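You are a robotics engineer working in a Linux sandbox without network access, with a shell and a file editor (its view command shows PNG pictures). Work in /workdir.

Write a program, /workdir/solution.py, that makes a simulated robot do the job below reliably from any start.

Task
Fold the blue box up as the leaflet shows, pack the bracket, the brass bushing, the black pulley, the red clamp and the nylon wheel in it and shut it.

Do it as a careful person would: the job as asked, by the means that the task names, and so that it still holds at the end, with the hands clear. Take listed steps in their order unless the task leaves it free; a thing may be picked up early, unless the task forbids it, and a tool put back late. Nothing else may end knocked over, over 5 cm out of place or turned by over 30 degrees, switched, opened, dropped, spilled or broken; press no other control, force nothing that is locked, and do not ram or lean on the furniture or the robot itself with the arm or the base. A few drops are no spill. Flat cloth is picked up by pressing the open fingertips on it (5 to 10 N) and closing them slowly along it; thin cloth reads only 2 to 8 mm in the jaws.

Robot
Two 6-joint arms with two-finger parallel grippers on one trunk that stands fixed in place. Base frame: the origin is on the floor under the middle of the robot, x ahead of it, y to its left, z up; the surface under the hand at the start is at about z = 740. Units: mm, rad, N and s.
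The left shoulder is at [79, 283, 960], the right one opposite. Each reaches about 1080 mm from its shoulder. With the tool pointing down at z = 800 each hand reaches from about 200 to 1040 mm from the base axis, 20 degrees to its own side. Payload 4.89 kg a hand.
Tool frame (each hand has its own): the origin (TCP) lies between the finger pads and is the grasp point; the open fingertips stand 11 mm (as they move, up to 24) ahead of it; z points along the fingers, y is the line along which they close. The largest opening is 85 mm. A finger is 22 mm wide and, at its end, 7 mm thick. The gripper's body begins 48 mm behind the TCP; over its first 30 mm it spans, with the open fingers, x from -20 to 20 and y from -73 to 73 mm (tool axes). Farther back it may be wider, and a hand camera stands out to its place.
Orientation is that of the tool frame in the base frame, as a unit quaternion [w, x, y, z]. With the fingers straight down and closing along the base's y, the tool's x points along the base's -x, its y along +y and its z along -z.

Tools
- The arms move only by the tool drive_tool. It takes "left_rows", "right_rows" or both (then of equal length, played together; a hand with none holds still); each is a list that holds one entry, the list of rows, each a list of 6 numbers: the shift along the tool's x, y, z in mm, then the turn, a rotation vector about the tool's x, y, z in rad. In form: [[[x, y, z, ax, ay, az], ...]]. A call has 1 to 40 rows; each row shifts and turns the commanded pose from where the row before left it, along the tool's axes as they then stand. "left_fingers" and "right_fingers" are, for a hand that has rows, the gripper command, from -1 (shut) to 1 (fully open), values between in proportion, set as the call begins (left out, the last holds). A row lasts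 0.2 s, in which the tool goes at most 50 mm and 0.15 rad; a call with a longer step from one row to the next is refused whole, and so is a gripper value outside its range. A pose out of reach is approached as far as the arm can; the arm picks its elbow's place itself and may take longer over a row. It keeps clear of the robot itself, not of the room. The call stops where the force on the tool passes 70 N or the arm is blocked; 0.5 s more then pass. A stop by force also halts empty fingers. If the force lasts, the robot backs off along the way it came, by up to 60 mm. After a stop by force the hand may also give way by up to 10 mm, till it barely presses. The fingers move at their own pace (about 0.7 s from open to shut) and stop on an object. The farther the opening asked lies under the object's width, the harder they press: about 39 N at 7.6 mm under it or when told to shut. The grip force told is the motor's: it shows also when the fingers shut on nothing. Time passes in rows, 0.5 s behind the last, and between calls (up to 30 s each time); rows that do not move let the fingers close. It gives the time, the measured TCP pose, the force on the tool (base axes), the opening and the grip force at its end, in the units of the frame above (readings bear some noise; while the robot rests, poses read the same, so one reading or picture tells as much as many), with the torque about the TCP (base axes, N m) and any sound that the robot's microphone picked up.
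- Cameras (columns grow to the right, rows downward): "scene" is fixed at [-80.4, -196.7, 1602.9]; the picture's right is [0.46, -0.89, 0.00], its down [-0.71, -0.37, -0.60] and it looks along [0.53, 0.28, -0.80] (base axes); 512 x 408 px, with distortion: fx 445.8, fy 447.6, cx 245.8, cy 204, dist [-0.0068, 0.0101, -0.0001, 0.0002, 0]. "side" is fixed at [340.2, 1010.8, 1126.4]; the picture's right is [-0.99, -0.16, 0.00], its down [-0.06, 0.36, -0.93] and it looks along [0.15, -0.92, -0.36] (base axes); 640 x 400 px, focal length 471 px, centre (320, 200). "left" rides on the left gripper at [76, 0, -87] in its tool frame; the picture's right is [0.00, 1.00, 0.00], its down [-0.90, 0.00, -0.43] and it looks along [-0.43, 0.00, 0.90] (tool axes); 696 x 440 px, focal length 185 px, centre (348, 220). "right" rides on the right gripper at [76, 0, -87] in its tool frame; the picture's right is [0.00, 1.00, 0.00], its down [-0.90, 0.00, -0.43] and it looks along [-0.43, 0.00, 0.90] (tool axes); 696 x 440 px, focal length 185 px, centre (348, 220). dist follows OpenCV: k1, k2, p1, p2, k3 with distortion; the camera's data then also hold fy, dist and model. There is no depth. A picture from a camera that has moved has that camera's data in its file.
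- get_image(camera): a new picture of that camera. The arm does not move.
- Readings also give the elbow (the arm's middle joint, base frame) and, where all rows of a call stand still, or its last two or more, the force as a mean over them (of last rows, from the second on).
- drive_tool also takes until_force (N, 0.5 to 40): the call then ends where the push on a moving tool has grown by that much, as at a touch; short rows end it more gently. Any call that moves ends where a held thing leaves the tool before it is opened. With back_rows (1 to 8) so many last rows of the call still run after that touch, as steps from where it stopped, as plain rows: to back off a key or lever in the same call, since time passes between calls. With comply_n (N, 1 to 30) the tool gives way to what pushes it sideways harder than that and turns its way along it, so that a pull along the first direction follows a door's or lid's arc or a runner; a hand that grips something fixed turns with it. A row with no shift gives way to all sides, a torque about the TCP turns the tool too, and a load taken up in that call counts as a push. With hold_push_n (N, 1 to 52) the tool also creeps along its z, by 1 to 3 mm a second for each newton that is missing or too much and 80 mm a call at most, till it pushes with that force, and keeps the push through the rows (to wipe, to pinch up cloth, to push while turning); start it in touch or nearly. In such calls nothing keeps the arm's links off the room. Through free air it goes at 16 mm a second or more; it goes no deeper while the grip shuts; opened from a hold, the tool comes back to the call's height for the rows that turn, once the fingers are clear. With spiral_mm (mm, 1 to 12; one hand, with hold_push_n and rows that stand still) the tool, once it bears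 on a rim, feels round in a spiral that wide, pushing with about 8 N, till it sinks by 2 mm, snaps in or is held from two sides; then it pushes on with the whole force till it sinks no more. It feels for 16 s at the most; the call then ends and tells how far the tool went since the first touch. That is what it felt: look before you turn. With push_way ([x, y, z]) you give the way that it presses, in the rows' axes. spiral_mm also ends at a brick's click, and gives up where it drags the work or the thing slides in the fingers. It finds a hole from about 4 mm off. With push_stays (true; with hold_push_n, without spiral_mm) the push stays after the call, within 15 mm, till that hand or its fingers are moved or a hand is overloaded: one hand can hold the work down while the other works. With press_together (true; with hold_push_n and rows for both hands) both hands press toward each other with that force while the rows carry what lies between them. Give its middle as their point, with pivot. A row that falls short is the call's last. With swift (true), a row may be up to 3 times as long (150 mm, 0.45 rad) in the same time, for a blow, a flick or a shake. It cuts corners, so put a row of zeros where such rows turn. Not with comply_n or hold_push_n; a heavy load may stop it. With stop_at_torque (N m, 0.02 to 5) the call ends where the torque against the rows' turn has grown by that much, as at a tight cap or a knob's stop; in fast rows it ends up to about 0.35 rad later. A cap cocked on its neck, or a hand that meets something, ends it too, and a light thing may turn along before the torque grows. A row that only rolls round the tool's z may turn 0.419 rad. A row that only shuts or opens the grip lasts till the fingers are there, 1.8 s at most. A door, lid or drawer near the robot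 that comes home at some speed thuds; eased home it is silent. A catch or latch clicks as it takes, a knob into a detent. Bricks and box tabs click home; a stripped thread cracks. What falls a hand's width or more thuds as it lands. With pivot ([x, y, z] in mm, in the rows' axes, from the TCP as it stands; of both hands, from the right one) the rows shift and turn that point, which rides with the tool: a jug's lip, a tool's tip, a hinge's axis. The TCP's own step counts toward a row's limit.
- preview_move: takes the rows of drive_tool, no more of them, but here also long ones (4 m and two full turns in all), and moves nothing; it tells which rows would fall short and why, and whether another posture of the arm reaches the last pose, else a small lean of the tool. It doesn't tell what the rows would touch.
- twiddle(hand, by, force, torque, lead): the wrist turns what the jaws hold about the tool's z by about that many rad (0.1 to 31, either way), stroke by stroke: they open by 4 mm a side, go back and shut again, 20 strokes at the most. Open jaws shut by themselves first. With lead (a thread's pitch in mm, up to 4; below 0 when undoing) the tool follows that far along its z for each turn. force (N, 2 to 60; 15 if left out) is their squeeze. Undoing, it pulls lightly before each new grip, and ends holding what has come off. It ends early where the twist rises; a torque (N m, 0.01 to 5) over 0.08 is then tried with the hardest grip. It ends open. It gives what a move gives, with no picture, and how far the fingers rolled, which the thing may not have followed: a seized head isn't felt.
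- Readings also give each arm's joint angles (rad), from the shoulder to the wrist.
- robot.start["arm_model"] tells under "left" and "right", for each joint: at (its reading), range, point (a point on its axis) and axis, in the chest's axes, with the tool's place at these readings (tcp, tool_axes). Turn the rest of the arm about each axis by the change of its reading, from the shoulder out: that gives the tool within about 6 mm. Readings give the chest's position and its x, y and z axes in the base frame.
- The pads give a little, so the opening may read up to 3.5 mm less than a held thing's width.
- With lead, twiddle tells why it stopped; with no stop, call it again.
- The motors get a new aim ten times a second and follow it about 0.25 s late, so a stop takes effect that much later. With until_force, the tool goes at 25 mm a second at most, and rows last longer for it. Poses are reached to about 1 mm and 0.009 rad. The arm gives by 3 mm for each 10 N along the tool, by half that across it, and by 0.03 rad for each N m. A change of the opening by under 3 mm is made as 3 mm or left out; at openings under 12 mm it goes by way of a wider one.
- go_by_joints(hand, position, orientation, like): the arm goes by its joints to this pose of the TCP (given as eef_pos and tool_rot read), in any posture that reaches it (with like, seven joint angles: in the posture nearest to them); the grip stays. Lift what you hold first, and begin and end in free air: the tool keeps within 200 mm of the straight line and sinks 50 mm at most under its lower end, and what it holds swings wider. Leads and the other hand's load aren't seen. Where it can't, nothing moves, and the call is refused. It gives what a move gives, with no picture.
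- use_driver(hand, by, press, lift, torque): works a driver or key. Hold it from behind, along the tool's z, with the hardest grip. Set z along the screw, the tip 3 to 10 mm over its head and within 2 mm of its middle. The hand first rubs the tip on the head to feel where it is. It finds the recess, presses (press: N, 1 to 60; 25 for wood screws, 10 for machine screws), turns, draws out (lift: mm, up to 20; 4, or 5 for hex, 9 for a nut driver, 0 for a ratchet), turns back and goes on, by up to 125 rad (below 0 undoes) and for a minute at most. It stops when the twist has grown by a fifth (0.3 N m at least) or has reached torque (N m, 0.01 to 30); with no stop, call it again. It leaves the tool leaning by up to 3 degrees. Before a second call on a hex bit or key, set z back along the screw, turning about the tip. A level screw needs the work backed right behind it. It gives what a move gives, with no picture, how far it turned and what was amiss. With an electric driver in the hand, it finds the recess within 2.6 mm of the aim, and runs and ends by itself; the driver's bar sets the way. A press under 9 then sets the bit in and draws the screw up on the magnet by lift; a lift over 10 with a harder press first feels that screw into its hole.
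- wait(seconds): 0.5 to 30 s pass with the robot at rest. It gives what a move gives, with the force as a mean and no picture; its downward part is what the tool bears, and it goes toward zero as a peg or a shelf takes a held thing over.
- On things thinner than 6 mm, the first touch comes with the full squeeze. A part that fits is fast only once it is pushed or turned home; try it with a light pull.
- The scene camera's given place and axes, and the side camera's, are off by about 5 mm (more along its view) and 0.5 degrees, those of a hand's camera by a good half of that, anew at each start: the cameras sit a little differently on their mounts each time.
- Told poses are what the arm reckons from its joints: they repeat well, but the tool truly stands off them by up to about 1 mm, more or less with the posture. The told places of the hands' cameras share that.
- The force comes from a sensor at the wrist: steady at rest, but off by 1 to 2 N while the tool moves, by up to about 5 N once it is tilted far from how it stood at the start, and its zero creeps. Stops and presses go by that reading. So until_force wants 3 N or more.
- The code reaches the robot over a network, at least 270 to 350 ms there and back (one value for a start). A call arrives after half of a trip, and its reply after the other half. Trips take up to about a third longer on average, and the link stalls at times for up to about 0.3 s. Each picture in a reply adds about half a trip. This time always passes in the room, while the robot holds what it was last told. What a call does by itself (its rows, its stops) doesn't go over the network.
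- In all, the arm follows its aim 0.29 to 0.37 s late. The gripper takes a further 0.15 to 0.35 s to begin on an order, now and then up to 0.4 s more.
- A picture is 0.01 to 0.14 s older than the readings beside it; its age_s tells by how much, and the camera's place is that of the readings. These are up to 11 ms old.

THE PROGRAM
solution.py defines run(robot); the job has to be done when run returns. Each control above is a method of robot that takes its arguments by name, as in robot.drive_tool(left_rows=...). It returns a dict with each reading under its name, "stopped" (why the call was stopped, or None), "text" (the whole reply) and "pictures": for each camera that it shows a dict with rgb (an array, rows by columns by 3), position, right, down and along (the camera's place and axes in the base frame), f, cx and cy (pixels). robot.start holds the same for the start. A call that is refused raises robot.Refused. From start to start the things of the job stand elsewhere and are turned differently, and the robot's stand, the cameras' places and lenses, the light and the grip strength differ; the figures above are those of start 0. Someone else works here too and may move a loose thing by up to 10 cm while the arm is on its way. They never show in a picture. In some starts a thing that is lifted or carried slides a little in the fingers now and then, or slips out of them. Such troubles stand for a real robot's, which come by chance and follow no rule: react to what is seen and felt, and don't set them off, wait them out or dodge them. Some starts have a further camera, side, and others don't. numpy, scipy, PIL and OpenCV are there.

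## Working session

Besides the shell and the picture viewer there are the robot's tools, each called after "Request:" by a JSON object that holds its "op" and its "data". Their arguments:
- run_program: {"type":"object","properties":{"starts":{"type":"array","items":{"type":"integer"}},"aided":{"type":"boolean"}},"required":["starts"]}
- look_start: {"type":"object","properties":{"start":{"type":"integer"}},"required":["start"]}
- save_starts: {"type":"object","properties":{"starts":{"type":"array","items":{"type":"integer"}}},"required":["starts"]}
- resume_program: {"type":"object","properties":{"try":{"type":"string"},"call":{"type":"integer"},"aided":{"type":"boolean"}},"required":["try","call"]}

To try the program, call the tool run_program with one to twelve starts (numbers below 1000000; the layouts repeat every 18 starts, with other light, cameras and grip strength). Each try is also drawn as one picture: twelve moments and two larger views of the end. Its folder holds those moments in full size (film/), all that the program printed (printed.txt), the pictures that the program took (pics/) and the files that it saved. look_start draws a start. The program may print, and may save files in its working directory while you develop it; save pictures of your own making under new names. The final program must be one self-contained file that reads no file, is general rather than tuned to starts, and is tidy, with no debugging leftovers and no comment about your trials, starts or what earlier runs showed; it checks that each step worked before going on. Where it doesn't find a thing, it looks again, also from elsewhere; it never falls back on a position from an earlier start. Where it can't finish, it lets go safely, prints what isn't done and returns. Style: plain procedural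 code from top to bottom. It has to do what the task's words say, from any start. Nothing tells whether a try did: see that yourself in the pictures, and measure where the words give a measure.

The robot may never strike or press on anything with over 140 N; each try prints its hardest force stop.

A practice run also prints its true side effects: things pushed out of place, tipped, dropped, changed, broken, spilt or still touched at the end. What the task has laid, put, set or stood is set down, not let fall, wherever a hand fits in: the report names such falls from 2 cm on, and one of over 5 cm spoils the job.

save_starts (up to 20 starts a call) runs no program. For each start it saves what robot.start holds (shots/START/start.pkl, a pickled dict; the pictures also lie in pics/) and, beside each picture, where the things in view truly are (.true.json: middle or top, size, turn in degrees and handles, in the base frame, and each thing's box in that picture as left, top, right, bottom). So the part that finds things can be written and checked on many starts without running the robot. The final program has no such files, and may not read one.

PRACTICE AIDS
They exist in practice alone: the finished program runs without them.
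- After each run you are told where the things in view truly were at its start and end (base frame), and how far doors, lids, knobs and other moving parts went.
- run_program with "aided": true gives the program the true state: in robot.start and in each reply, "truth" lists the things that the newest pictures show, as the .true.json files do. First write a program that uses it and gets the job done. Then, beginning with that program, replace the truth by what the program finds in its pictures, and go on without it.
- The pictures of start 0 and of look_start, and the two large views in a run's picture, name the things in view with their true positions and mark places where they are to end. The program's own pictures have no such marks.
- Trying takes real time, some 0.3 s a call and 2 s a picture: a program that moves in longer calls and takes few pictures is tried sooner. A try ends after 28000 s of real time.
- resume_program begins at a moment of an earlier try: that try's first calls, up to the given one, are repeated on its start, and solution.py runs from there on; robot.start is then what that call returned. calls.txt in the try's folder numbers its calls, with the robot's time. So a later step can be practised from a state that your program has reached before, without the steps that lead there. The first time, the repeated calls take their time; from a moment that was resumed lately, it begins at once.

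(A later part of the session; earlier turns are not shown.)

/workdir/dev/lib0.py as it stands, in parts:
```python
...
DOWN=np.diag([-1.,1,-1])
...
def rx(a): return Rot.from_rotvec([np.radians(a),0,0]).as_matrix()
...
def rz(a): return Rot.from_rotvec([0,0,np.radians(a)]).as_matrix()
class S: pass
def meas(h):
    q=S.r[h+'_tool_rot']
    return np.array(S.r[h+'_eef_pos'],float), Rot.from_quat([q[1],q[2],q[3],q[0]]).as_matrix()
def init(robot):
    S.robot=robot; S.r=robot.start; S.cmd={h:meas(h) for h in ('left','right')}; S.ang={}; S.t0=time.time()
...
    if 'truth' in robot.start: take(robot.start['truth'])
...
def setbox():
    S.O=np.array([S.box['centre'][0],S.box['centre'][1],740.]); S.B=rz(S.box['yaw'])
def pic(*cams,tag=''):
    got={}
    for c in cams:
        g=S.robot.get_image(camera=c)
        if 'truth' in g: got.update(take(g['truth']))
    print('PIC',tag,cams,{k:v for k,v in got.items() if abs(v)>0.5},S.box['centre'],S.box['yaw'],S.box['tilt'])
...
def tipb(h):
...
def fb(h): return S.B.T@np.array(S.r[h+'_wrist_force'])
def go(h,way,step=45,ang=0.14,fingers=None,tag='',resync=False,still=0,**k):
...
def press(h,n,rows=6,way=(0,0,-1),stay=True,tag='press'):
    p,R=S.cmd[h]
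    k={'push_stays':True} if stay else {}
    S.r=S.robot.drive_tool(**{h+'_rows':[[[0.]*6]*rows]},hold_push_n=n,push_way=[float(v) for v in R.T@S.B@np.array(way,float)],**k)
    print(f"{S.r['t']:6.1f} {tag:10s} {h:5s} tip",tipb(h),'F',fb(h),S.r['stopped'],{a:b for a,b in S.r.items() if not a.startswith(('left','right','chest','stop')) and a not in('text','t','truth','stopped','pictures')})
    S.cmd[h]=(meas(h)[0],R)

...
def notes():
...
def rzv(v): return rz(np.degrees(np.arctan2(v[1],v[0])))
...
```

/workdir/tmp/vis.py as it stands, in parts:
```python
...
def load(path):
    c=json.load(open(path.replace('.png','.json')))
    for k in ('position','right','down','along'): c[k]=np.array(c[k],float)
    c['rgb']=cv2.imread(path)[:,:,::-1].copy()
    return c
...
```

```bash
cd /workdir; cat $(ls -d runs/* | tail -1)/printed.txt | cut -c1-250 | head -44
```

```text
{'name': 'blue box', 'centre': [433.0, 171.0, 741.0], 'size': [183.0, 173.0, 3.0], 'yaw': 1.0, 'tilt': 0, 'foot_top_z': [740.0, 743.0]}
   3.4            right tip [ 67.  -26.2 152.6] err [  6.6 -26.  132.7] rot [1.  0.7 3.3] F [-2.4 -2.5 -1.5] w 0.0  ['right hand out of reach, approached as far as the arm can: row 12 (row 12: the arm would meet the other arm; short by 18.0 mm and 0.
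Traceback (most recent call last):
  File "solution.py", line 102, in run
    go('right',[([60,-10,150],RH),([60,0,20],RH)],fingers=-1)
    ~~^^^^^^^^^^^^^^^^^^^^^^^^^^^^^^^^^^^^^^^^^^^^^^^^^^^^^^^
  File "solution.py", line 64, in go
    if 'out of reach' in S.r['text']: raise RuntimeError('reach')
                                      ^^^^^^^^^^^^^^^^^^^^^^^^^^^
RuntimeError: reach
```

```bash
cd /workdir && ls && ls dev runs tmp && cat dev/lib0.py && cat dev/e9.py
```

```text
dev
pics
runs
shots
solution.py
start0
tmp
dev:
e1.py
e2.py
e3.py
e4.py
e5.py
e6.py
e7.py
e8.py
e9.py
lib0.py

runs:
002_start0
003_start1
004_start1
005_start1
006_start1
007_start1
008_start1
009_start1
010_start7
011_start7
012_start1

tmp:
a.png
b.png
map0.png
map1.png
maps.py
o1.py
o10.png
o6.png
ov0.png
ov1.png
ov2.png
overview.py
vis.py
import numpy as np, json, time
from scipy.spatial.transform import Rotation as Rot
np.set_printoptions(precision=1, suppress=True, linewidth=200)
DOWN=np.diag([-1.,1,-1])
TIP=24.0
def rx(a): return Rot.from_rotvec([np.radians(a),0,0]).as_matrix()
def ry(a): return Rot.from_rotvec([0,np.radians(a),0]).as_matrix()
def rz(a): return Rot.from_rotvec([0,0,np.radians(a)]).as_matrix()
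class S: pass
def meas(h):
    q=S.r[h+'_tool_rot']
    return np.array(S.r[h+'_eef_pos'],float), Rot.from_quat([q[1],q[2],q[3],q[0]]).as_matrix()
def init(robot):
    S.robot=robot; S.r=robot.start; S.cmd={h:meas(h) for h in ('left','right')}; S.ang={}; S.t0=time.time()
    S.pt={h:np.array([0,0,24.]) for h in S.cmd}; S.O=np.zeros(3); S.B=np.eye(3)
    if 'truth' in robot.start: take(robot.start['truth'])
def take(tr):
    if isinstance(tr,dict): tr=tr['things']
    got={}
    for x in tr:
        if x['name']=='blue box': S.box=x
        if 'now' in x and x['name'].startswith('blue box'): got[x['name'][9:]]=x['now']
    S.ang.update(got); S.truth=tr
    return got
def setbox():
    S.O=np.array([S.box['centre'][0],S.box['centre'][1],740.]); S.B=rz(S.box['yaw'])
def pic(*cams,tag=''):
    got={}
    for c in cams:
        g=S.robot.get_image(camera=c)
        if 'truth' in g: got.update(take(g['truth']))
    print('PIC',tag,cams,{k:v for k,v in got.items() if abs(v)>0.5},S.box['centre'],S.box['yaw'],S.box['tilt'])
def seg(p0,R0,p1,R1,step,ang,n=None):
    rv=Rot.from_matrix(R0.T@R1).as_rotvec()
    if n is None: n=max(1,int(np.ceil(max(np.linalg.norm(p1-p0)/step,np.linalg.norm(rv)/ang))))
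    return [(p0+(p1-p0)*k/n, R0@Rot.from_rotvec(rv*k/n).as_matrix()) for k in range(1,n+1)]
def torows(p,R,poses):
    rows=[]
    for p1,R1 in poses:
        rows.append([float(v) for v in (*(R.T@(p1-p)),*Rot.from_matrix(R.T@R1).as_rotvec())]); p,R=p1,R1
    return rows
def W(h,t,R):
    Rw=S.B@R
    return S.O+S.B@np.array(t,float)-Rw@S.pt[h], Rw
def tipb(h):
    p,R=meas(h); return S.B.T@(p+R@S.pt[h]-S.O)
def fb(h): return S.B.T@np.array(S.r[h+'_wrist_force'])
def go(h,way,step=45,ang=0.14,fingers=None,tag='',resync=False,still=0,**k):
    if resync: S.cmd[h]=meas(h)
    p,R=S.cmd[h]; poses=[]
    for t,Rb in way:
        p1,R1=W(h,t,Rb); poses+=seg(p,R,p1,R1,step,ang); p,R=p1,R1
    poses+=[poses[-1]]*still
    if fingers is not None: k[h+'_fingers']=fingers
    for i in range(0,len(poses),40):
        rows=torows(*S.cmd[h],poses[i:i+40])
        S.r=S.robot.drive_tool(**{h+'_rows':[rows]},**k)
        S.cmd[h]=poses[i:i+40][-1]
        if S.r['stopped']: break
    mp,mR=meas(h)
    extra=notes()
    print(f"{S.r['t']:6.1f} {tag:10s} {h:5s} tip",tipb(h),'err',S.B.T@(mp-S.cmd[h][0]),'rot',np.degrees(Rot.from_matrix(S.cmd[h][1].T@mR).as_rotvec()),'F',fb(h),'w',S.r[h+'_grip_width'],(S.r['stopped'] or '')[:90],extra or '')
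    if S.r['stopped']: S.cmd[h]=(mp,S.cmd[h][1])
    if 'out of reach' in S.r['text']: raise RuntimeError('reach')

def press(h,n,rows=6,way=(0,0,-1),stay=True,tag='press'):
    p,R=S.cmd[h]
    k={'push_stays':True} if stay else {}
    S.r=S.robot.drive_tool(**{h+'_rows':[[[0.]*6]*rows]},hold_push_n=n,push_way=[float(v) for v in R.T@S.B@np.array(way,float)],**k)
    print(f"{S.r['t']:6.1f} {tag:10s} {h:5s} tip",tipb(h),'F',fb(h),S.r['stopped'],{a:b for a,b in S.r.items() if not a.startswith(('left','right','chest','stop')) and a not in('text','t','truth','stopped','pictures')})
    S.cmd[h]=(meas(h)[0],R)

STD=('t:','chest','stops so far','stopped in row')+tuple(h+x for h in('left','right') for x in('_eef','_tool','_wrist','_mean','_moment','_grip','_joint','_elbow',' joints allow','_still'))
def notes():
    return [l[:200] for l in S.r['text'].split('\n') if not l.startswith(STD)]
def rzv(v): return rz(np.degrees(np.arctan2(v[1],v[0])))
def edge_lift(h,hinge,u,L,inter,cam_out=True,z0=-0.2,top=60):
    hinge=np.array([*hinge,0.]); u=np.array([*u,0.]); Z=np.array([0,0,1.])
    R=rzv(-u if cam_out else u)@DOWN
    S.pt[h]=np.array([-11. if cam_out else 11.,0,11])
    P=lambda r,z:(hinge+u*r+Z*z,R)
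    go(h,[P(L+5,90)],fingers=1)
    go(h,[P(L+5,6)])
    go(h,[P(L+4,z0+2),P(L+2,z0)],step=1,still=1)
    go(h,[P(L-inter,z0)],step=2,still=1,tag='push')
    way=[]
    for a in np.arange(3,top+1,3):
        A=np.radians(a); r=L-inter*max(0.6,1-a/100)
        way.append(P(r*np.cos(A) if a>25 else L*np.cos(A)-inter,z0+min(L*np.sin(A),0.8*L*np.sin(A)+2)))
    go(h,way[:6],tag='lift')
    pic(h)
    go(h,way[6:],tag='lift')
    return P
def overfold(h,P,a0,a1,rho):
    way=[]
    for a in list(np.arange(a0,a1,8))+[a1]:
        A=np.radians(a); way.append(P(rho*np.cos(A)+1.4*np.sin(A),1.4+rho*np.sin(A)-1.4*np.cos(A)))
    go(h,way,still=2,tag=f'over{a1}')
def run(robot):
    init(robot); setbox(); print(S.box)
    RH=rx(30)@rz(90)@DOWN
    go('right',[([60,-10,150],RH),([60,0,20],RH)],fingers=-1)
    go('right',[([60,0,10],RH)],step=5)
    press('right',40)
    P=edge_lift('left',(-91.5,0),(-1,0),49,9)
    pic('right')
    if S.ang['left side']<20: return
    for a in (140,150,157):
        overfold('left',P,70,a,38)
        pic('right')
        go('left',[P(-10,36),P(20,36)],step=10)
        pic('right')
    go('left',[P(20,120)])
    go('right',[([60,0,120],RH)],resync=True)
    pic('left'); setbox()
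    RH=rx(-30)@rz(-90)@DOWN
    S.pt['left']=np.array([0,0,24.])
    go('left',[([-40,10,150],RH),([-40,0,20],RH)],fingers=-1)
    go('left',[([-40,0,10],RH)],step=5)
    press('left',40)
    P=edge_lift('right',(91.5,0),(1,0),49,9,cam_out=True)
    pic('left')
    if S.ang['right side']<20: return
    for a in (155,):
        overfold('right',P,70,a,38)
        pic('left')
        go('right',[P(-10,36),P(20,36)],step=10)
        pic('left')
    go('right',[P(20,120)])
    pic('side')
```

```bash
cd /workdir && cat tmp/vis.py && ls start0/pics shots/1/pics && cat shots/1/pics/*scene*.true.json | head -c 5000
```

```text
import json, cv2, numpy as np
def load(path):
    c=json.load(open(path.replace('.png','.json')))
    for k in ('position','right','down','along'): c[k]=np.array(c[k],float)
    c['rgb']=cv2.imread(path)[:,:,::-1].copy()
    return c
def project(c,P):
    d=P-c['position']; z=d@c['along']; x=d@c['right']/z; y=d@c['down']/z
    if 'dist' in c:
        k1,k2,p1,p2,k3=c['dist']; r2=x*x+y*y; s=1+k1*r2+k2*r2*r2+k3*r2**3
        x,y=x*s+2*p1*x*y+p2*(r2+2*x*x), y*s+p1*(r2+2*y*y)+2*p2*x*y
    return np.stack([c['cx']+c['f']*x, c['cy']+c.get('fy',c['f'])*y],-1)
def ortho(c,O,ex,ey,xr,yr,s):
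    xs=np.arange(xr[0],xr[1],1/s); ys=np.arange(yr[1],yr[0],-1/s)
    X,Y=np.meshgrid(xs,ys)
    P=O+X[...,None]*ex+Y[...,None]*ey
    uv=project(c,P).astype(np.float32)-0.5
    return cv2.remap(c['rgb'],uv[...,0],uv[...,1],cv2.INTER_CUBIC)
shots/1/pics:
000_left.json
000_left.png
000_left.true.json
000_right.json
000_right.png
000_right.true.json
000_scene.json
000_scene.png
000_scene.true.json
000_side.json
000_side.png
000_side.true.json

start0/pics:
000_left.json
000_left.png
000_right.json
000_right.png
000_scene.json
000_scene.png
000_side.json
000_side.png
{"time_s": 0.0, "things": [{"name": "blue box", "centre": [433.0, 171.0, 741.0], "size": [183.0, 173.0, 3.0], "yaw": 1.0, "tilt": 0, "foot_top_z": [740.0, 743.0], "box": [174, 166, 308, 269]}, {"name": "bracket", "centre": [318.0, -206.0, 749.0], "size": [52.0, 36.0, 19.0], "yaw": 0.0, "tilt": 0, "foot_top_z": [740.0, 759.0], "box": [392, 133, 410, 156]}, {"name": "blue box inside", "top": [433.0, 172.0, 743.0], "size": [156.0, 136.0], "yaw": 1.0}, {"name": "brass bushing", "centre": [360.0, -72.0, 750.0], "size": [32.0, 32.0, 20.0], "yaw": 18.0, "tilt": 0, "foot_top_z": [740.0, 760.0], "box": [344, 160, 360, 176]}, {"name": "black pulley", "centre": [378.0, -138.0, 749.0], "size": [44.0, 44.0, 18.0], "yaw": 129.0, "tilt": 0, "foot_top_z": [740.0, 758.0], "box": [354, 138, 377, 158]}, {"name": "red clamp", "centre": [445.0, -87.0, 749.0], "size": [42.0, 26.0, 18.0], "yaw": -112.0, "tilt": 0, "foot_top_z": [740.0, 758.0], "box": [312, 135, 337, 153]}, {"name": "nylon wheel", "centre": [485.0, -194.0, 750.0], "size": [36.0, 36.0, 20.0], "yaw": 177.0, "tilt": 0, "foot_top_z": [740.0, 760.0], "box": [333, 104, 351, 120]}, {"name": "box leaflet", "centre": [723.0, 253.0, 873.0], "size": [420.0, 193.0, 265.0], "yaw":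 -78.0, "tilt": 0, "foot_top_z": [740.0, 1005.0], "box": [-21, -10, 212, 247]}, {"name": "blue box right side", "centre": [549.0, 173.0, 741.0], "moves": "turns", "axis": [0.02, -1.0, 0.0], "pivot": [525.0, 172.0, 741.0], "now": 0.0, "shut_open": [90.0, 0.0], "box": [158, 155, 237, 212]}, {"name": "blue box right front ear", "centre": [551.0, 60.0, 741.0], "handles": [[547.0, 37.0, 741.0]], "moves": "turns", "axis": [-1.0, -0.02, 0.0], "pivot": [551.0, 89.0, 741.0], "now": -0.0, "shut_open": [90.0, 0.0], "box": [222, 145, 257, 166]}, {"name": "blue box front wall", "centre": [435.0, 59.0, 741.0], "moves": "turns", "axis": [-1.0, -0.02, 0.0], "pivot": [434.0, 84.0, 741.0], "now": -0.0, "shut_open": [90.0, 0.0], "box": [239, 155, 325, 215]}, {"name": "blue box right back ear", "centre": [547.0, 283.0, 741.0], "handles": [[543.0, 304.0, 741.0]], "moves": "turns", "axis": [1.0, 0.02, 0.0], "pivot": [549.0, 256.0, 741.0], "now": 0.0, "shut_open": [90.0, 0.0], "box": [140, 198, 174, 227]}, {"name": "blue box wall top", "centre": [435.0, 32.0, 741.0], "moves": "turns", "axis": [-1.0, -0.02, 0.0], "pivot": [435.0, 35.0, 741.0], "now": -0.0, "shut_open": [90.0, 0.0], "box": [257, 154, 325, 201]}, {"name": "blue box inner wall", "centre": [436.0, 4.0, 741.0], "handles": [[436.0, -12.0, 741.0]], "moves": "turns", "axis": [-1.0, -0.02, 0.0], "pivot": [435.0, 28.0, 741.0], "now": 0.0, "shut_open": [90.0, 0.0], "box": [259, 144, 339, 199]}, {"name": "green work shirt", "centre": [535.0, -544.0, 781.0], "corners": [[395.0, -502.0, 752.0], [521.0, -657.0, 769.0], [675.0, -545.0, 742.0], [540.0, -424.0, 747.0]], "top_z": 881.0, "own_corners": [[399.0, -500.0, 742.0], [535.0, -526.0, 741.0], [449.0, -620.0, 743.0], [465.0, -465.0, 741.0]], "lies_open": 0.13, "neck": [674.0, -553.0, 749.0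]}, {"name": "blue box back wall", "centre": [431.0, 282.0, 741.0], "moves": "turns", "axis": [1.0, 0.02, 0.0], "pivot": [432.0, 257.0, 741.0], "now": -0.0, "shut_open": [90.0, 0.0], "box": [153, 212, 243, 287]}]}
```

View /workdir/start0/pics/000_scene.png

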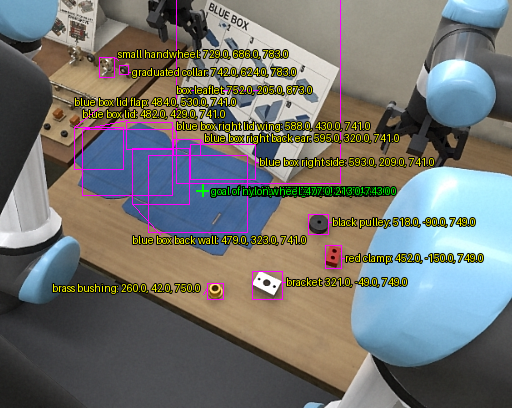

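View /workdir/tmp/map0.png

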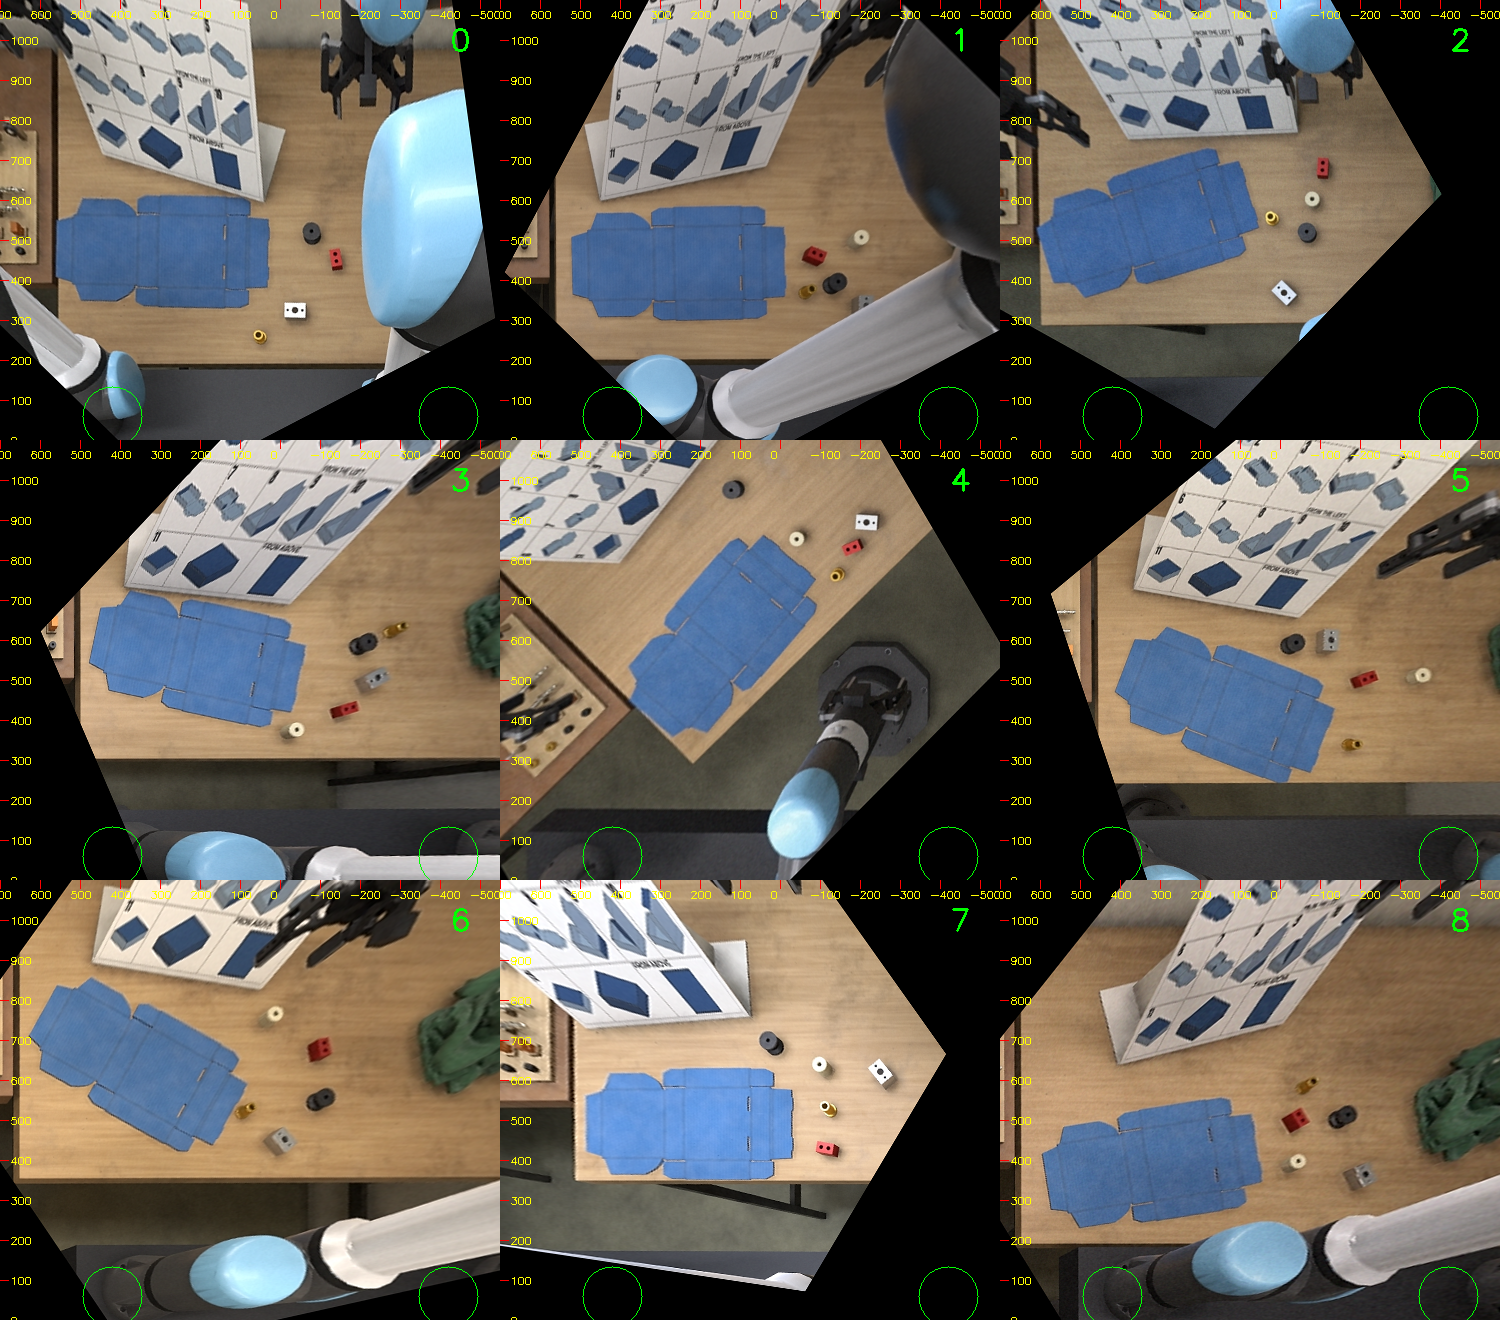

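View /workdir/tmp/map1.png

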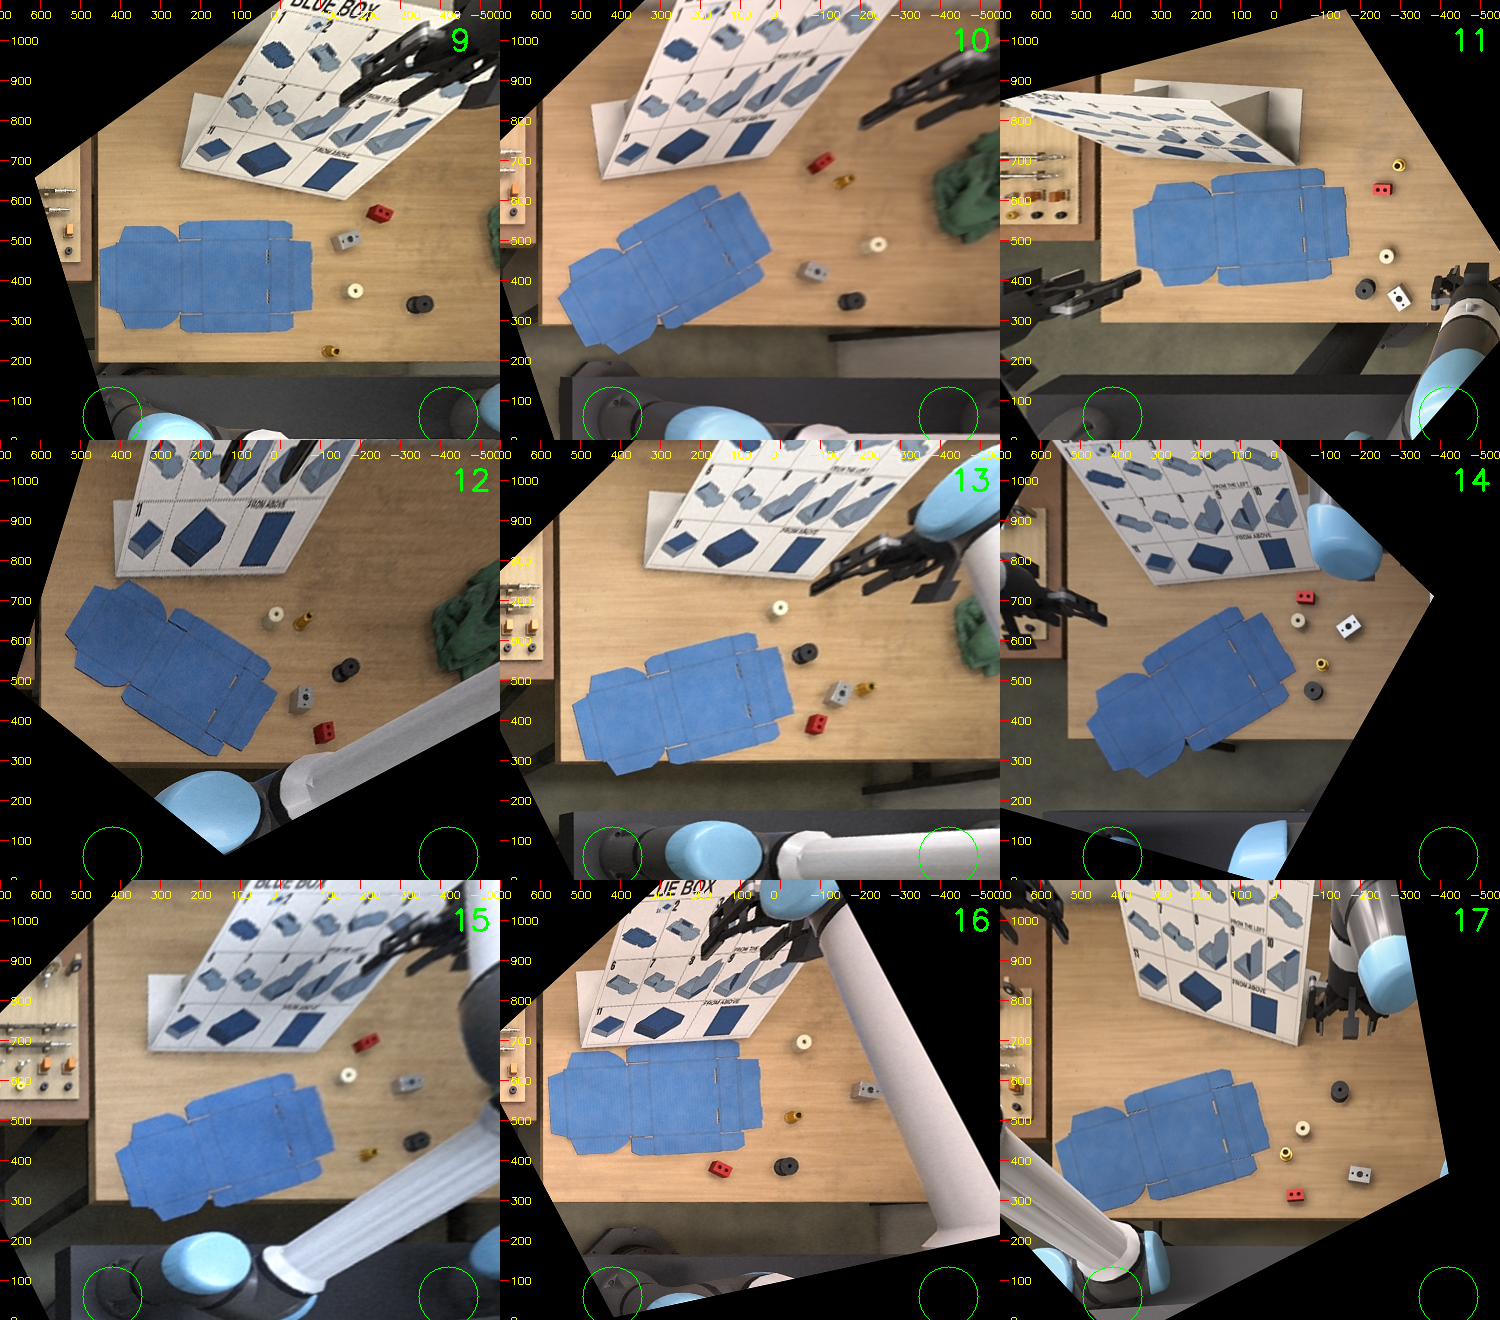

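```bash
cd /workdir && python - <<'E'
s=open('dev/e9.py').read()
s=s.replace("    RH=rx(30)@rz(90)@DOWN\n    go('right',[([60,-10,150]","    RH=rx(30)@rz(90)@DOWN\n    go('left',[([-60,220,220],DOWN)])\n    go('right',[([60,-10,150]",1)
open('dev/e9.py','w').write(s)
E
cat dev/lib0.py dev/e9.py > solution.py; python - <<'E'
import pickle
s=pickle.load(open('/workdir/shots/1/start.pkl','rb'))
print(s['text'][:1500]); print(s['arm_model'])
E
```

```text
t: 0.0
left_eef_pos: [544.1, 135.2, 1038.9]
left_tool_rot: [0.0, -0.001, 1.0, 0.0]
left_wrist_force: [0.0, 0.0, 0.0]
left_moment: [0.0, 0.0, 0.0]
left_grip_width: 85.2
left_gripper_force: 0.0
left_joint angles: [0.291, 0.157, 0.0, 1.67, 1.826, 1.571, 0.291]
left_elbow: [120.9, 394.0, 1380.0]
right_eef_pos: [705.8, -325.7, 991.2]
right_tool_rot: [0.0, -0.001, 1.0, 0.0]
right_wrist_force: [0.0, 0.0, 0.0]
right_moment: [0.0, 0.0, 0.0]
right_grip_width: 85.2
right_gripper_force: 0.1
right_joint angles: [-0.063, 0.398, 0.0, 1.48, 1.878, 1.571, -0.063]
right_elbow: [225.0, -422.9, 1351.9]
chest position: [-0.0, -0.0, 960.1]
chest axes: [[1.0, 0.0004, 0.0], [-0.0004, 1.0, 0.0], [0.0, 0.0, 1.0]]
{'left': {'at': [0.2913, 0.15656, 0.0, 1.66958, 1.82614, 1.57045, 0.29217], 'range': [[-2.96706, 2.96706], [-1.65806, 1.95477], [0.0, 0.0], [0.03491, 2.86234], [-1.15192, 4.76475], [-2.96706, 2.96706], [-3.05433, 3.05433]], 'point': [[60.0, 420.0, 0.0], [20.4, 287.8, 0.0], [20.4, 287.8, 0.0], [121.4, 394.3, 419.8], [484.8, 285.3, 320.8], [448.3, 163.7, 320.8], [544.1, 134.9, 220.8]], 'axis': [[0.0, 0.0, -1.0], [0.2872, 0.9579, 0.0], [0.0, 0.0, 0.0], [0.2872, 0.9579, 0.0], [-0.2872, -0.9579, 0.0], [0.9579, -0.2872, 0.0001], [0.0, 0.0004, 1.0]], 'slides': [False, False, False, False, False, False, False], 'tcp': [544.1, 134.9, 78.8], 'tool_axes':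 [[-1.0, -0.0009, 0.0], [-0.0009, 1.0, -0.0004], [0.0, -0.0004, -1.0]]}, 'right': {'at': [-0.06231, 0.39846, 0.0, 1.47952, 1.8778, 1.5708, -0.06301], 'range': [[-2.96706, 2.96706], [-1.65806, 1.95477], [0.0, 0.0], [0.03491, 2.86234], [-1.15192, 4.76475], [-2.96706, 2.96706], [-3.05433, 3.05433]], 'point': [[60.0, -420.0, 0.0], [68.6, -282.3, 0.0], [68.6, -282.3, 0.0], [225.0, -423.3, 391.7], [597.9, -446.5, 273.2], [605.8, -319.8, 273.2], [705.6, -326.0, 173.2]], 'axis': [[0.0, 0.0, 1.0], [0.0622, 0.9981, 0.0], [0.0, 0.0, 0.0], [0.0622, 0.9981, 0.0], [-0.0622, -0.9981, 0.0], [-0.9981, 0.0622, 0.0], [0.0, 0.0, -1.0]], 'slides': [False, False, False, False, False, False, False], 'tcp': [705.6, -326.0, 31.2], 'tool_axes': [[-1.0, -0.0008, 0.0], [-0.0008, 1.0, 0.0], [0.0, 0.0, -1.0]]}}
```

Request:
{"op": "run_program", "data": {"starts": [1], "aided": true}}

```text
start 1: the program ran to its end; ended at 26 s after 12 calls; force stops 0; side effects: parts box is still touched; picture: runs/013_start1/film.png
truly, at the start (base frame, mm): blue box middle [433.0, 171.0, 741.0], turned 1.0 degrees; bracket middle [318.0, -206.0, 749.0], turned 0.0 degrees; blue box inside top [433.0, 172.0, 743.0], turned 1.0 degrees; brass bushing middle [360.0, -72.0, 750.0], turned 18.0 degrees; black pulley middle [378.0, -138.0, 749.0], turned 129.0 degrees; red clamp middle [445.0, -87.0, 749.0], turned -112.0 degrees; nylon wheel middle [485.0, -194.0, 750.0], turned 177.0 degrees; box leaflet middle [723.0, 253.0, 873.0], turned -78.0 degrees; blue box right side middle [549.0, 173.0, 741.0], turned to 0.0 degrees (shut 90.0, open 0.0); blue box right front ear middle [551.0, 60.0, 741.0], turned to -0.0 degrees (shut 90.0, open 0.0); blue box front wall middle [435.0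, 59.0, 741.0], turned to -0.0 degrees (shut 90.0, open 0.0); blue box right back ear middle [547.0, 283.0, 741.0], turned to 0.0 degrees (shut 90.0, open 0.0); blue box wall top middle [435.0, 32.0, 741.0], turned to -0.0 degrees (shut 90.0, open 0.0); blue box inner wall middle [436.0, 4.0, 741.0], turned to 0.0 degrees (shut 90.0, open 0.0); green work shirt middle [535.0, -544.0, 781.0], its own corners (two of the hem, then the upper outer ends) [[399.0, -500.0, 742.0], [535.0, -526.0, 741.0], [449.0, -620.0, 743.0], [465.0, -465.0, 741.0]], the middle of its top edge [674.0, -553.0, 749.0], 13% lying open; blue box back wall middle [431.0, 282.0, 741.0], turned to -0.0 degrees (shut 90.0, open 0.0)
truly, at the end (base frame, mm): blue box middle [437.0, 172.0, 741.0], turned 1.0 degrees; bracket middle [318.0, -206.0, 749.0], turned 0.0 degrees; blue box inside top [437.0, 174.0, 743.0], turned 1.0 degrees; brass bushing middle [360.0, -72.0, 750.0], turned 18.0 degrees; black pulley middle [378.0, -138.0, 749.0], turned 129.0 degrees; red clamp middle [445.0, -87.0, 749.0], turned -112.0 degrees; nylon wheel middle [485.0, -194.0, 750.0], turned 177.0 degrees; blue box left side middle [321.0, 170.0, 743.0], turned to 4.5 degrees (shut 90.0, open 0.0); blue box right side middle [553.0, 174.0, 741.0], turned to 0.1 degrees (shut 90.0, open 0.0); blue box right front ear middle [555.0, 61.0, 742.0], turned to 0.0 degrees (shut 90.0, open 0.0); blue box front wall middle [439.0, 61.0, 742.0], turned to 0.0 degrees (shut 90.0, open 0.0); blue box left back ear middle [320.0, 281.0, 743.0], turned to 0.1 degrees (shut 90.0, open 0.0); blue box left front ear middle [323.0, 58.0, 743.0], turned to 0.0 degrees (shut 90.0, open 0.0); blue box right back ear middle [551.0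, 284.0, 742.0], turned to 0.1 degrees (shut 90.0, open 0.0); blue box back wall middle [435.0, 283.0, 741.0], turned to 0.1 degrees (shut 90.0, open 0.0); blue box wall top middle [439.0, 33.0, 742.0], turned to -0.0 degrees (shut 90.0, open 0.0)
truly, parts that move: blue box right side turns from 90 (shut) to 0 (open) degrees: 0 at the start, 0 to 0.1 on the way, 0.1 at the end; blue box right front ear turns from 90 (shut) to 0 (open) degrees: -0 at the start, -0 to -0 on the way, 0 at the end; blue box front wall turns from 90 (shut) to 0 (open) degrees: -0 at the start, -0 to -0 on the way, 0 at the end; blue box right back ear turns from 90 (shut) to 0 (open) degrees: 0 at the start, 0 to 0.1 on the way, 0.1 at the end; blue box wall top turns from 90 (shut) to 0 (open) degrees: -0 at the start, -0 to -0 on the way, -0 at the end; blue box inner wall turns from 90 (shut) to 0 (open) degrees: 0 at the start, 0 to 0 on the way, -0 at the end; blue box back wall turns from 90 (shut) to 0 (open) degrees: -0 at the start, -0 to 0.1 on the way, 0.1 at the end; blue box left lid wing turns from 90 (shut) to 0 (open) degrees: 0 at the start, 0 to 0 on the way, 0 at the end
{'name': 'blue box', 'centre': [433.0, 171.0, 741.0], 'size': [183.0, 173.0, 3.0], 'yaw': 1.0, 'tilt': 0, 'foot_top_z': [740.0, 743.0]}
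   2.2            left  tip [-60.2 219.1 219.1] err [-0.4 -0.8 -0.9] rot [ 0.1 -0.3 -0. ] F [0.  0.  0.2] w 85.2  
   6.2            right tip [60.6  0.4 20.6] err [0.6 0.3 0.6] rot [ 0.  -0.1 -0. ] F [-1.5 -0.8 -0.5] w 0.0  
   7.5            right tip [60.8 -0.  10.3] err [ 0.8 -0.1  0.3] rot [ 0.  -0.1 -0. ] F [-1.  -0.9 -0.5] w 0.0  
   9.7 press      right tip [61.   0.2  7.8] F [-11.3  -6.9  41.1] None {}
  12.9            left  tip [-145.4    0.1   91. ] err [0.1 0.1 1. ] rot [ 0.  0. -0.] F [ 0.2  0.3 -0.3] w 85.2  
  14.3            left  tip [-144.9   -0.1    6.3] err [ 0.6 -0.1  0.3] rot [-0.1  0.1 -0. ] F [0.2 0.3 0.2] w 85.2  
  17.1            left  tip [-141.7   -0.2    0.3] err [ 0.8 -0.2  0.5] rot [ 0.  0. -0.] F [-0.2  0.5 -0.3] w 85.2  
  19.4 push       left  tip [-137.1    0.9    0.2] err [-5.5  0.9  0.5] rot [-0.   0.6  0.1] F [-16.1   0.5   2.5] w 85.2  
  21.6 lift       left  tip [-134.8    1.    12.4] err [-5.5  1.  -1.3] rot [-0.   0.8  0.1] F [-16.4   1.9  -1.6] w 85.2  
PIC  ('left',) {'left side': 14.9} [437.0, 172.0, 741.0] 1.0 0
  25.9 lift       left  tip [-112.6    0.6   36.2] err [0.7 0.6 0.5] rot [ 0.  0. -0.] F [ 0.2  0.2 -0.6] w 85.2  
PIC  ('right',) {'left side': 4.5} [437.0, 172.0, 741.0] 1.0 0
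```

```bash
cd /workdir && python - <<'E'
s=open('dev/lib0.py').read()
i=s.index('def edge_lift')
s=s[:i]+'''
def touch(h,n=4,rows=4):
    p,R=S.cmd[h]
    S.r=S.robot.drive_tool(**{h+'_rows':[[[0.]*6]*rows]},hold_push_n=n,push_way=[float(v) for v in R.T@np.array([0,0,-1.])])
    t=tipb(h); print(f"{S.r['t']:6.1f} touch      {h:5s} tip",t,'F',fb(h),S.r['stopped'],notes())
    mp=meas(h)[0]; S.cmd[h]=(np.array([p[0],p[1],mp[2]-fb(h)[2]*0.3]),R)
    return t[2]
def plane(h,hinge,u,cam_out=True):
    hinge=np.array([*hinge,0.]); u=np.array([*u,0.]); Z=np.array([0,0,1.])
    R=rzv(-u if cam_out else u)@DOWN
    S.pt[h]=np.array([-11. if cam_out else 11.,0,11])
    return lambda r,z:(hinge+u*r+Z*z,R)
def edge_lift(h,P,L,inter,inter2,a1=24,name=None):
    go(h,[P(L+5,90)],fingers=1)
    go(h,[P(L+5,3)])
    z0=touch(h)-0.1
    way=[P(L+1,z0),P(L-inter/2,z0),P(L-inter,z0),P(L-inter,z0)]
    for a in np.linspace(0,a1,5)[1:]:
        A=np.radians(a); way.append(P(L*np.cos(A)-inter,z0+L*np.sin(A)))
    go(h,way,tag='lift1')
    pic(h)
    go(h,[P(L+3,z0+L*np.sin(A)),P(L+3,z0+4),P(L+2,z0+1)],still=1)
    pic(h)
    a0=S.ang[name]
    way=[P(L-inter2/2,z0+1),P(L*np.cos(np.radians(a0))-inter2,z0+1)]
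    for a in np.arange(a0+8,66,8):
        A=np.radians(a); way.append(P((L-inter2)*np.cos(A),min(z0+1+L*(np.sin(A)-np.sin(np.radians(a0))),L-12)))
    go(h,way,tag='lift2')
    pic(h)
def overfold(h,P,a0,a1,rho):
    way=[]
    for a in list(np.arange(a0,a1,10))+[a1]:
        A=np.radians(a); way.append(P(rho*np.cos(A)+1.4*np.sin(A),1.4+rho*np.sin(A)-1.4*np.cos(A)))
    go(h,way,still=2,tag=f'over{a1}')
'''
open('dev/lib0.py','w').write(s)
open('dev/e10.py','w').write('''
def run(robot):
    init(robot); setbox(); print(S.box)
    RH=rx(30)@rz(90)@DOWN
    go('left',[([-150,100,200],DOWN)])
    go('right',[([60,-10,150],RH),([60,0,20],RH)],fingers=-1)
    go('right',[([60,0,10],RH)],step=5)
    press('right',40)
    P=plane('left',(-91.5,0),(-1,0))
    edge_lift('left',P,49,9,5,name='left side')
    if S.ang['left side']<30: return
    setbox()
    for a in (140,150,157):
        overfold('left',P,80,a,38)
        pic('right')
        go('left',[P(-10,36),P(20,36)],step=10)
        pic('right')
    go('left',[P(20,120)])
    go('right',[([60,0,120],RH),([60,-150,150],RH)],resync=True)
    pic('left'); setbox()
    RH=rx(-30)@rz(-90)@DOWN
    S.pt['left']=np.array([0,0,24.])
    go('left',[([-40,10,150],RH),([-40,0,20],RH)],fingers=-1)
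    go('left',[([-40,0,10],RH)],step=5)
    press('left',40)
    P=plane('right',(91.5,0),(1,0),cam_out=False)
    edge_lift('right',P,49,9,5,name='right side')
    if S.ang['right side']<30: return
    setbox()
    for a in (153,):
        overfold('right',P,80,a,38)
        pic('left')
        go('right',[P(-10,36),P(20,36)],step=10)
        pic('left')
    go('right',[P(20,120)])
    pic('side')
''')
E
cat dev/lib0.py dev/e10.py > solution.py
```

```text
(no output)
```

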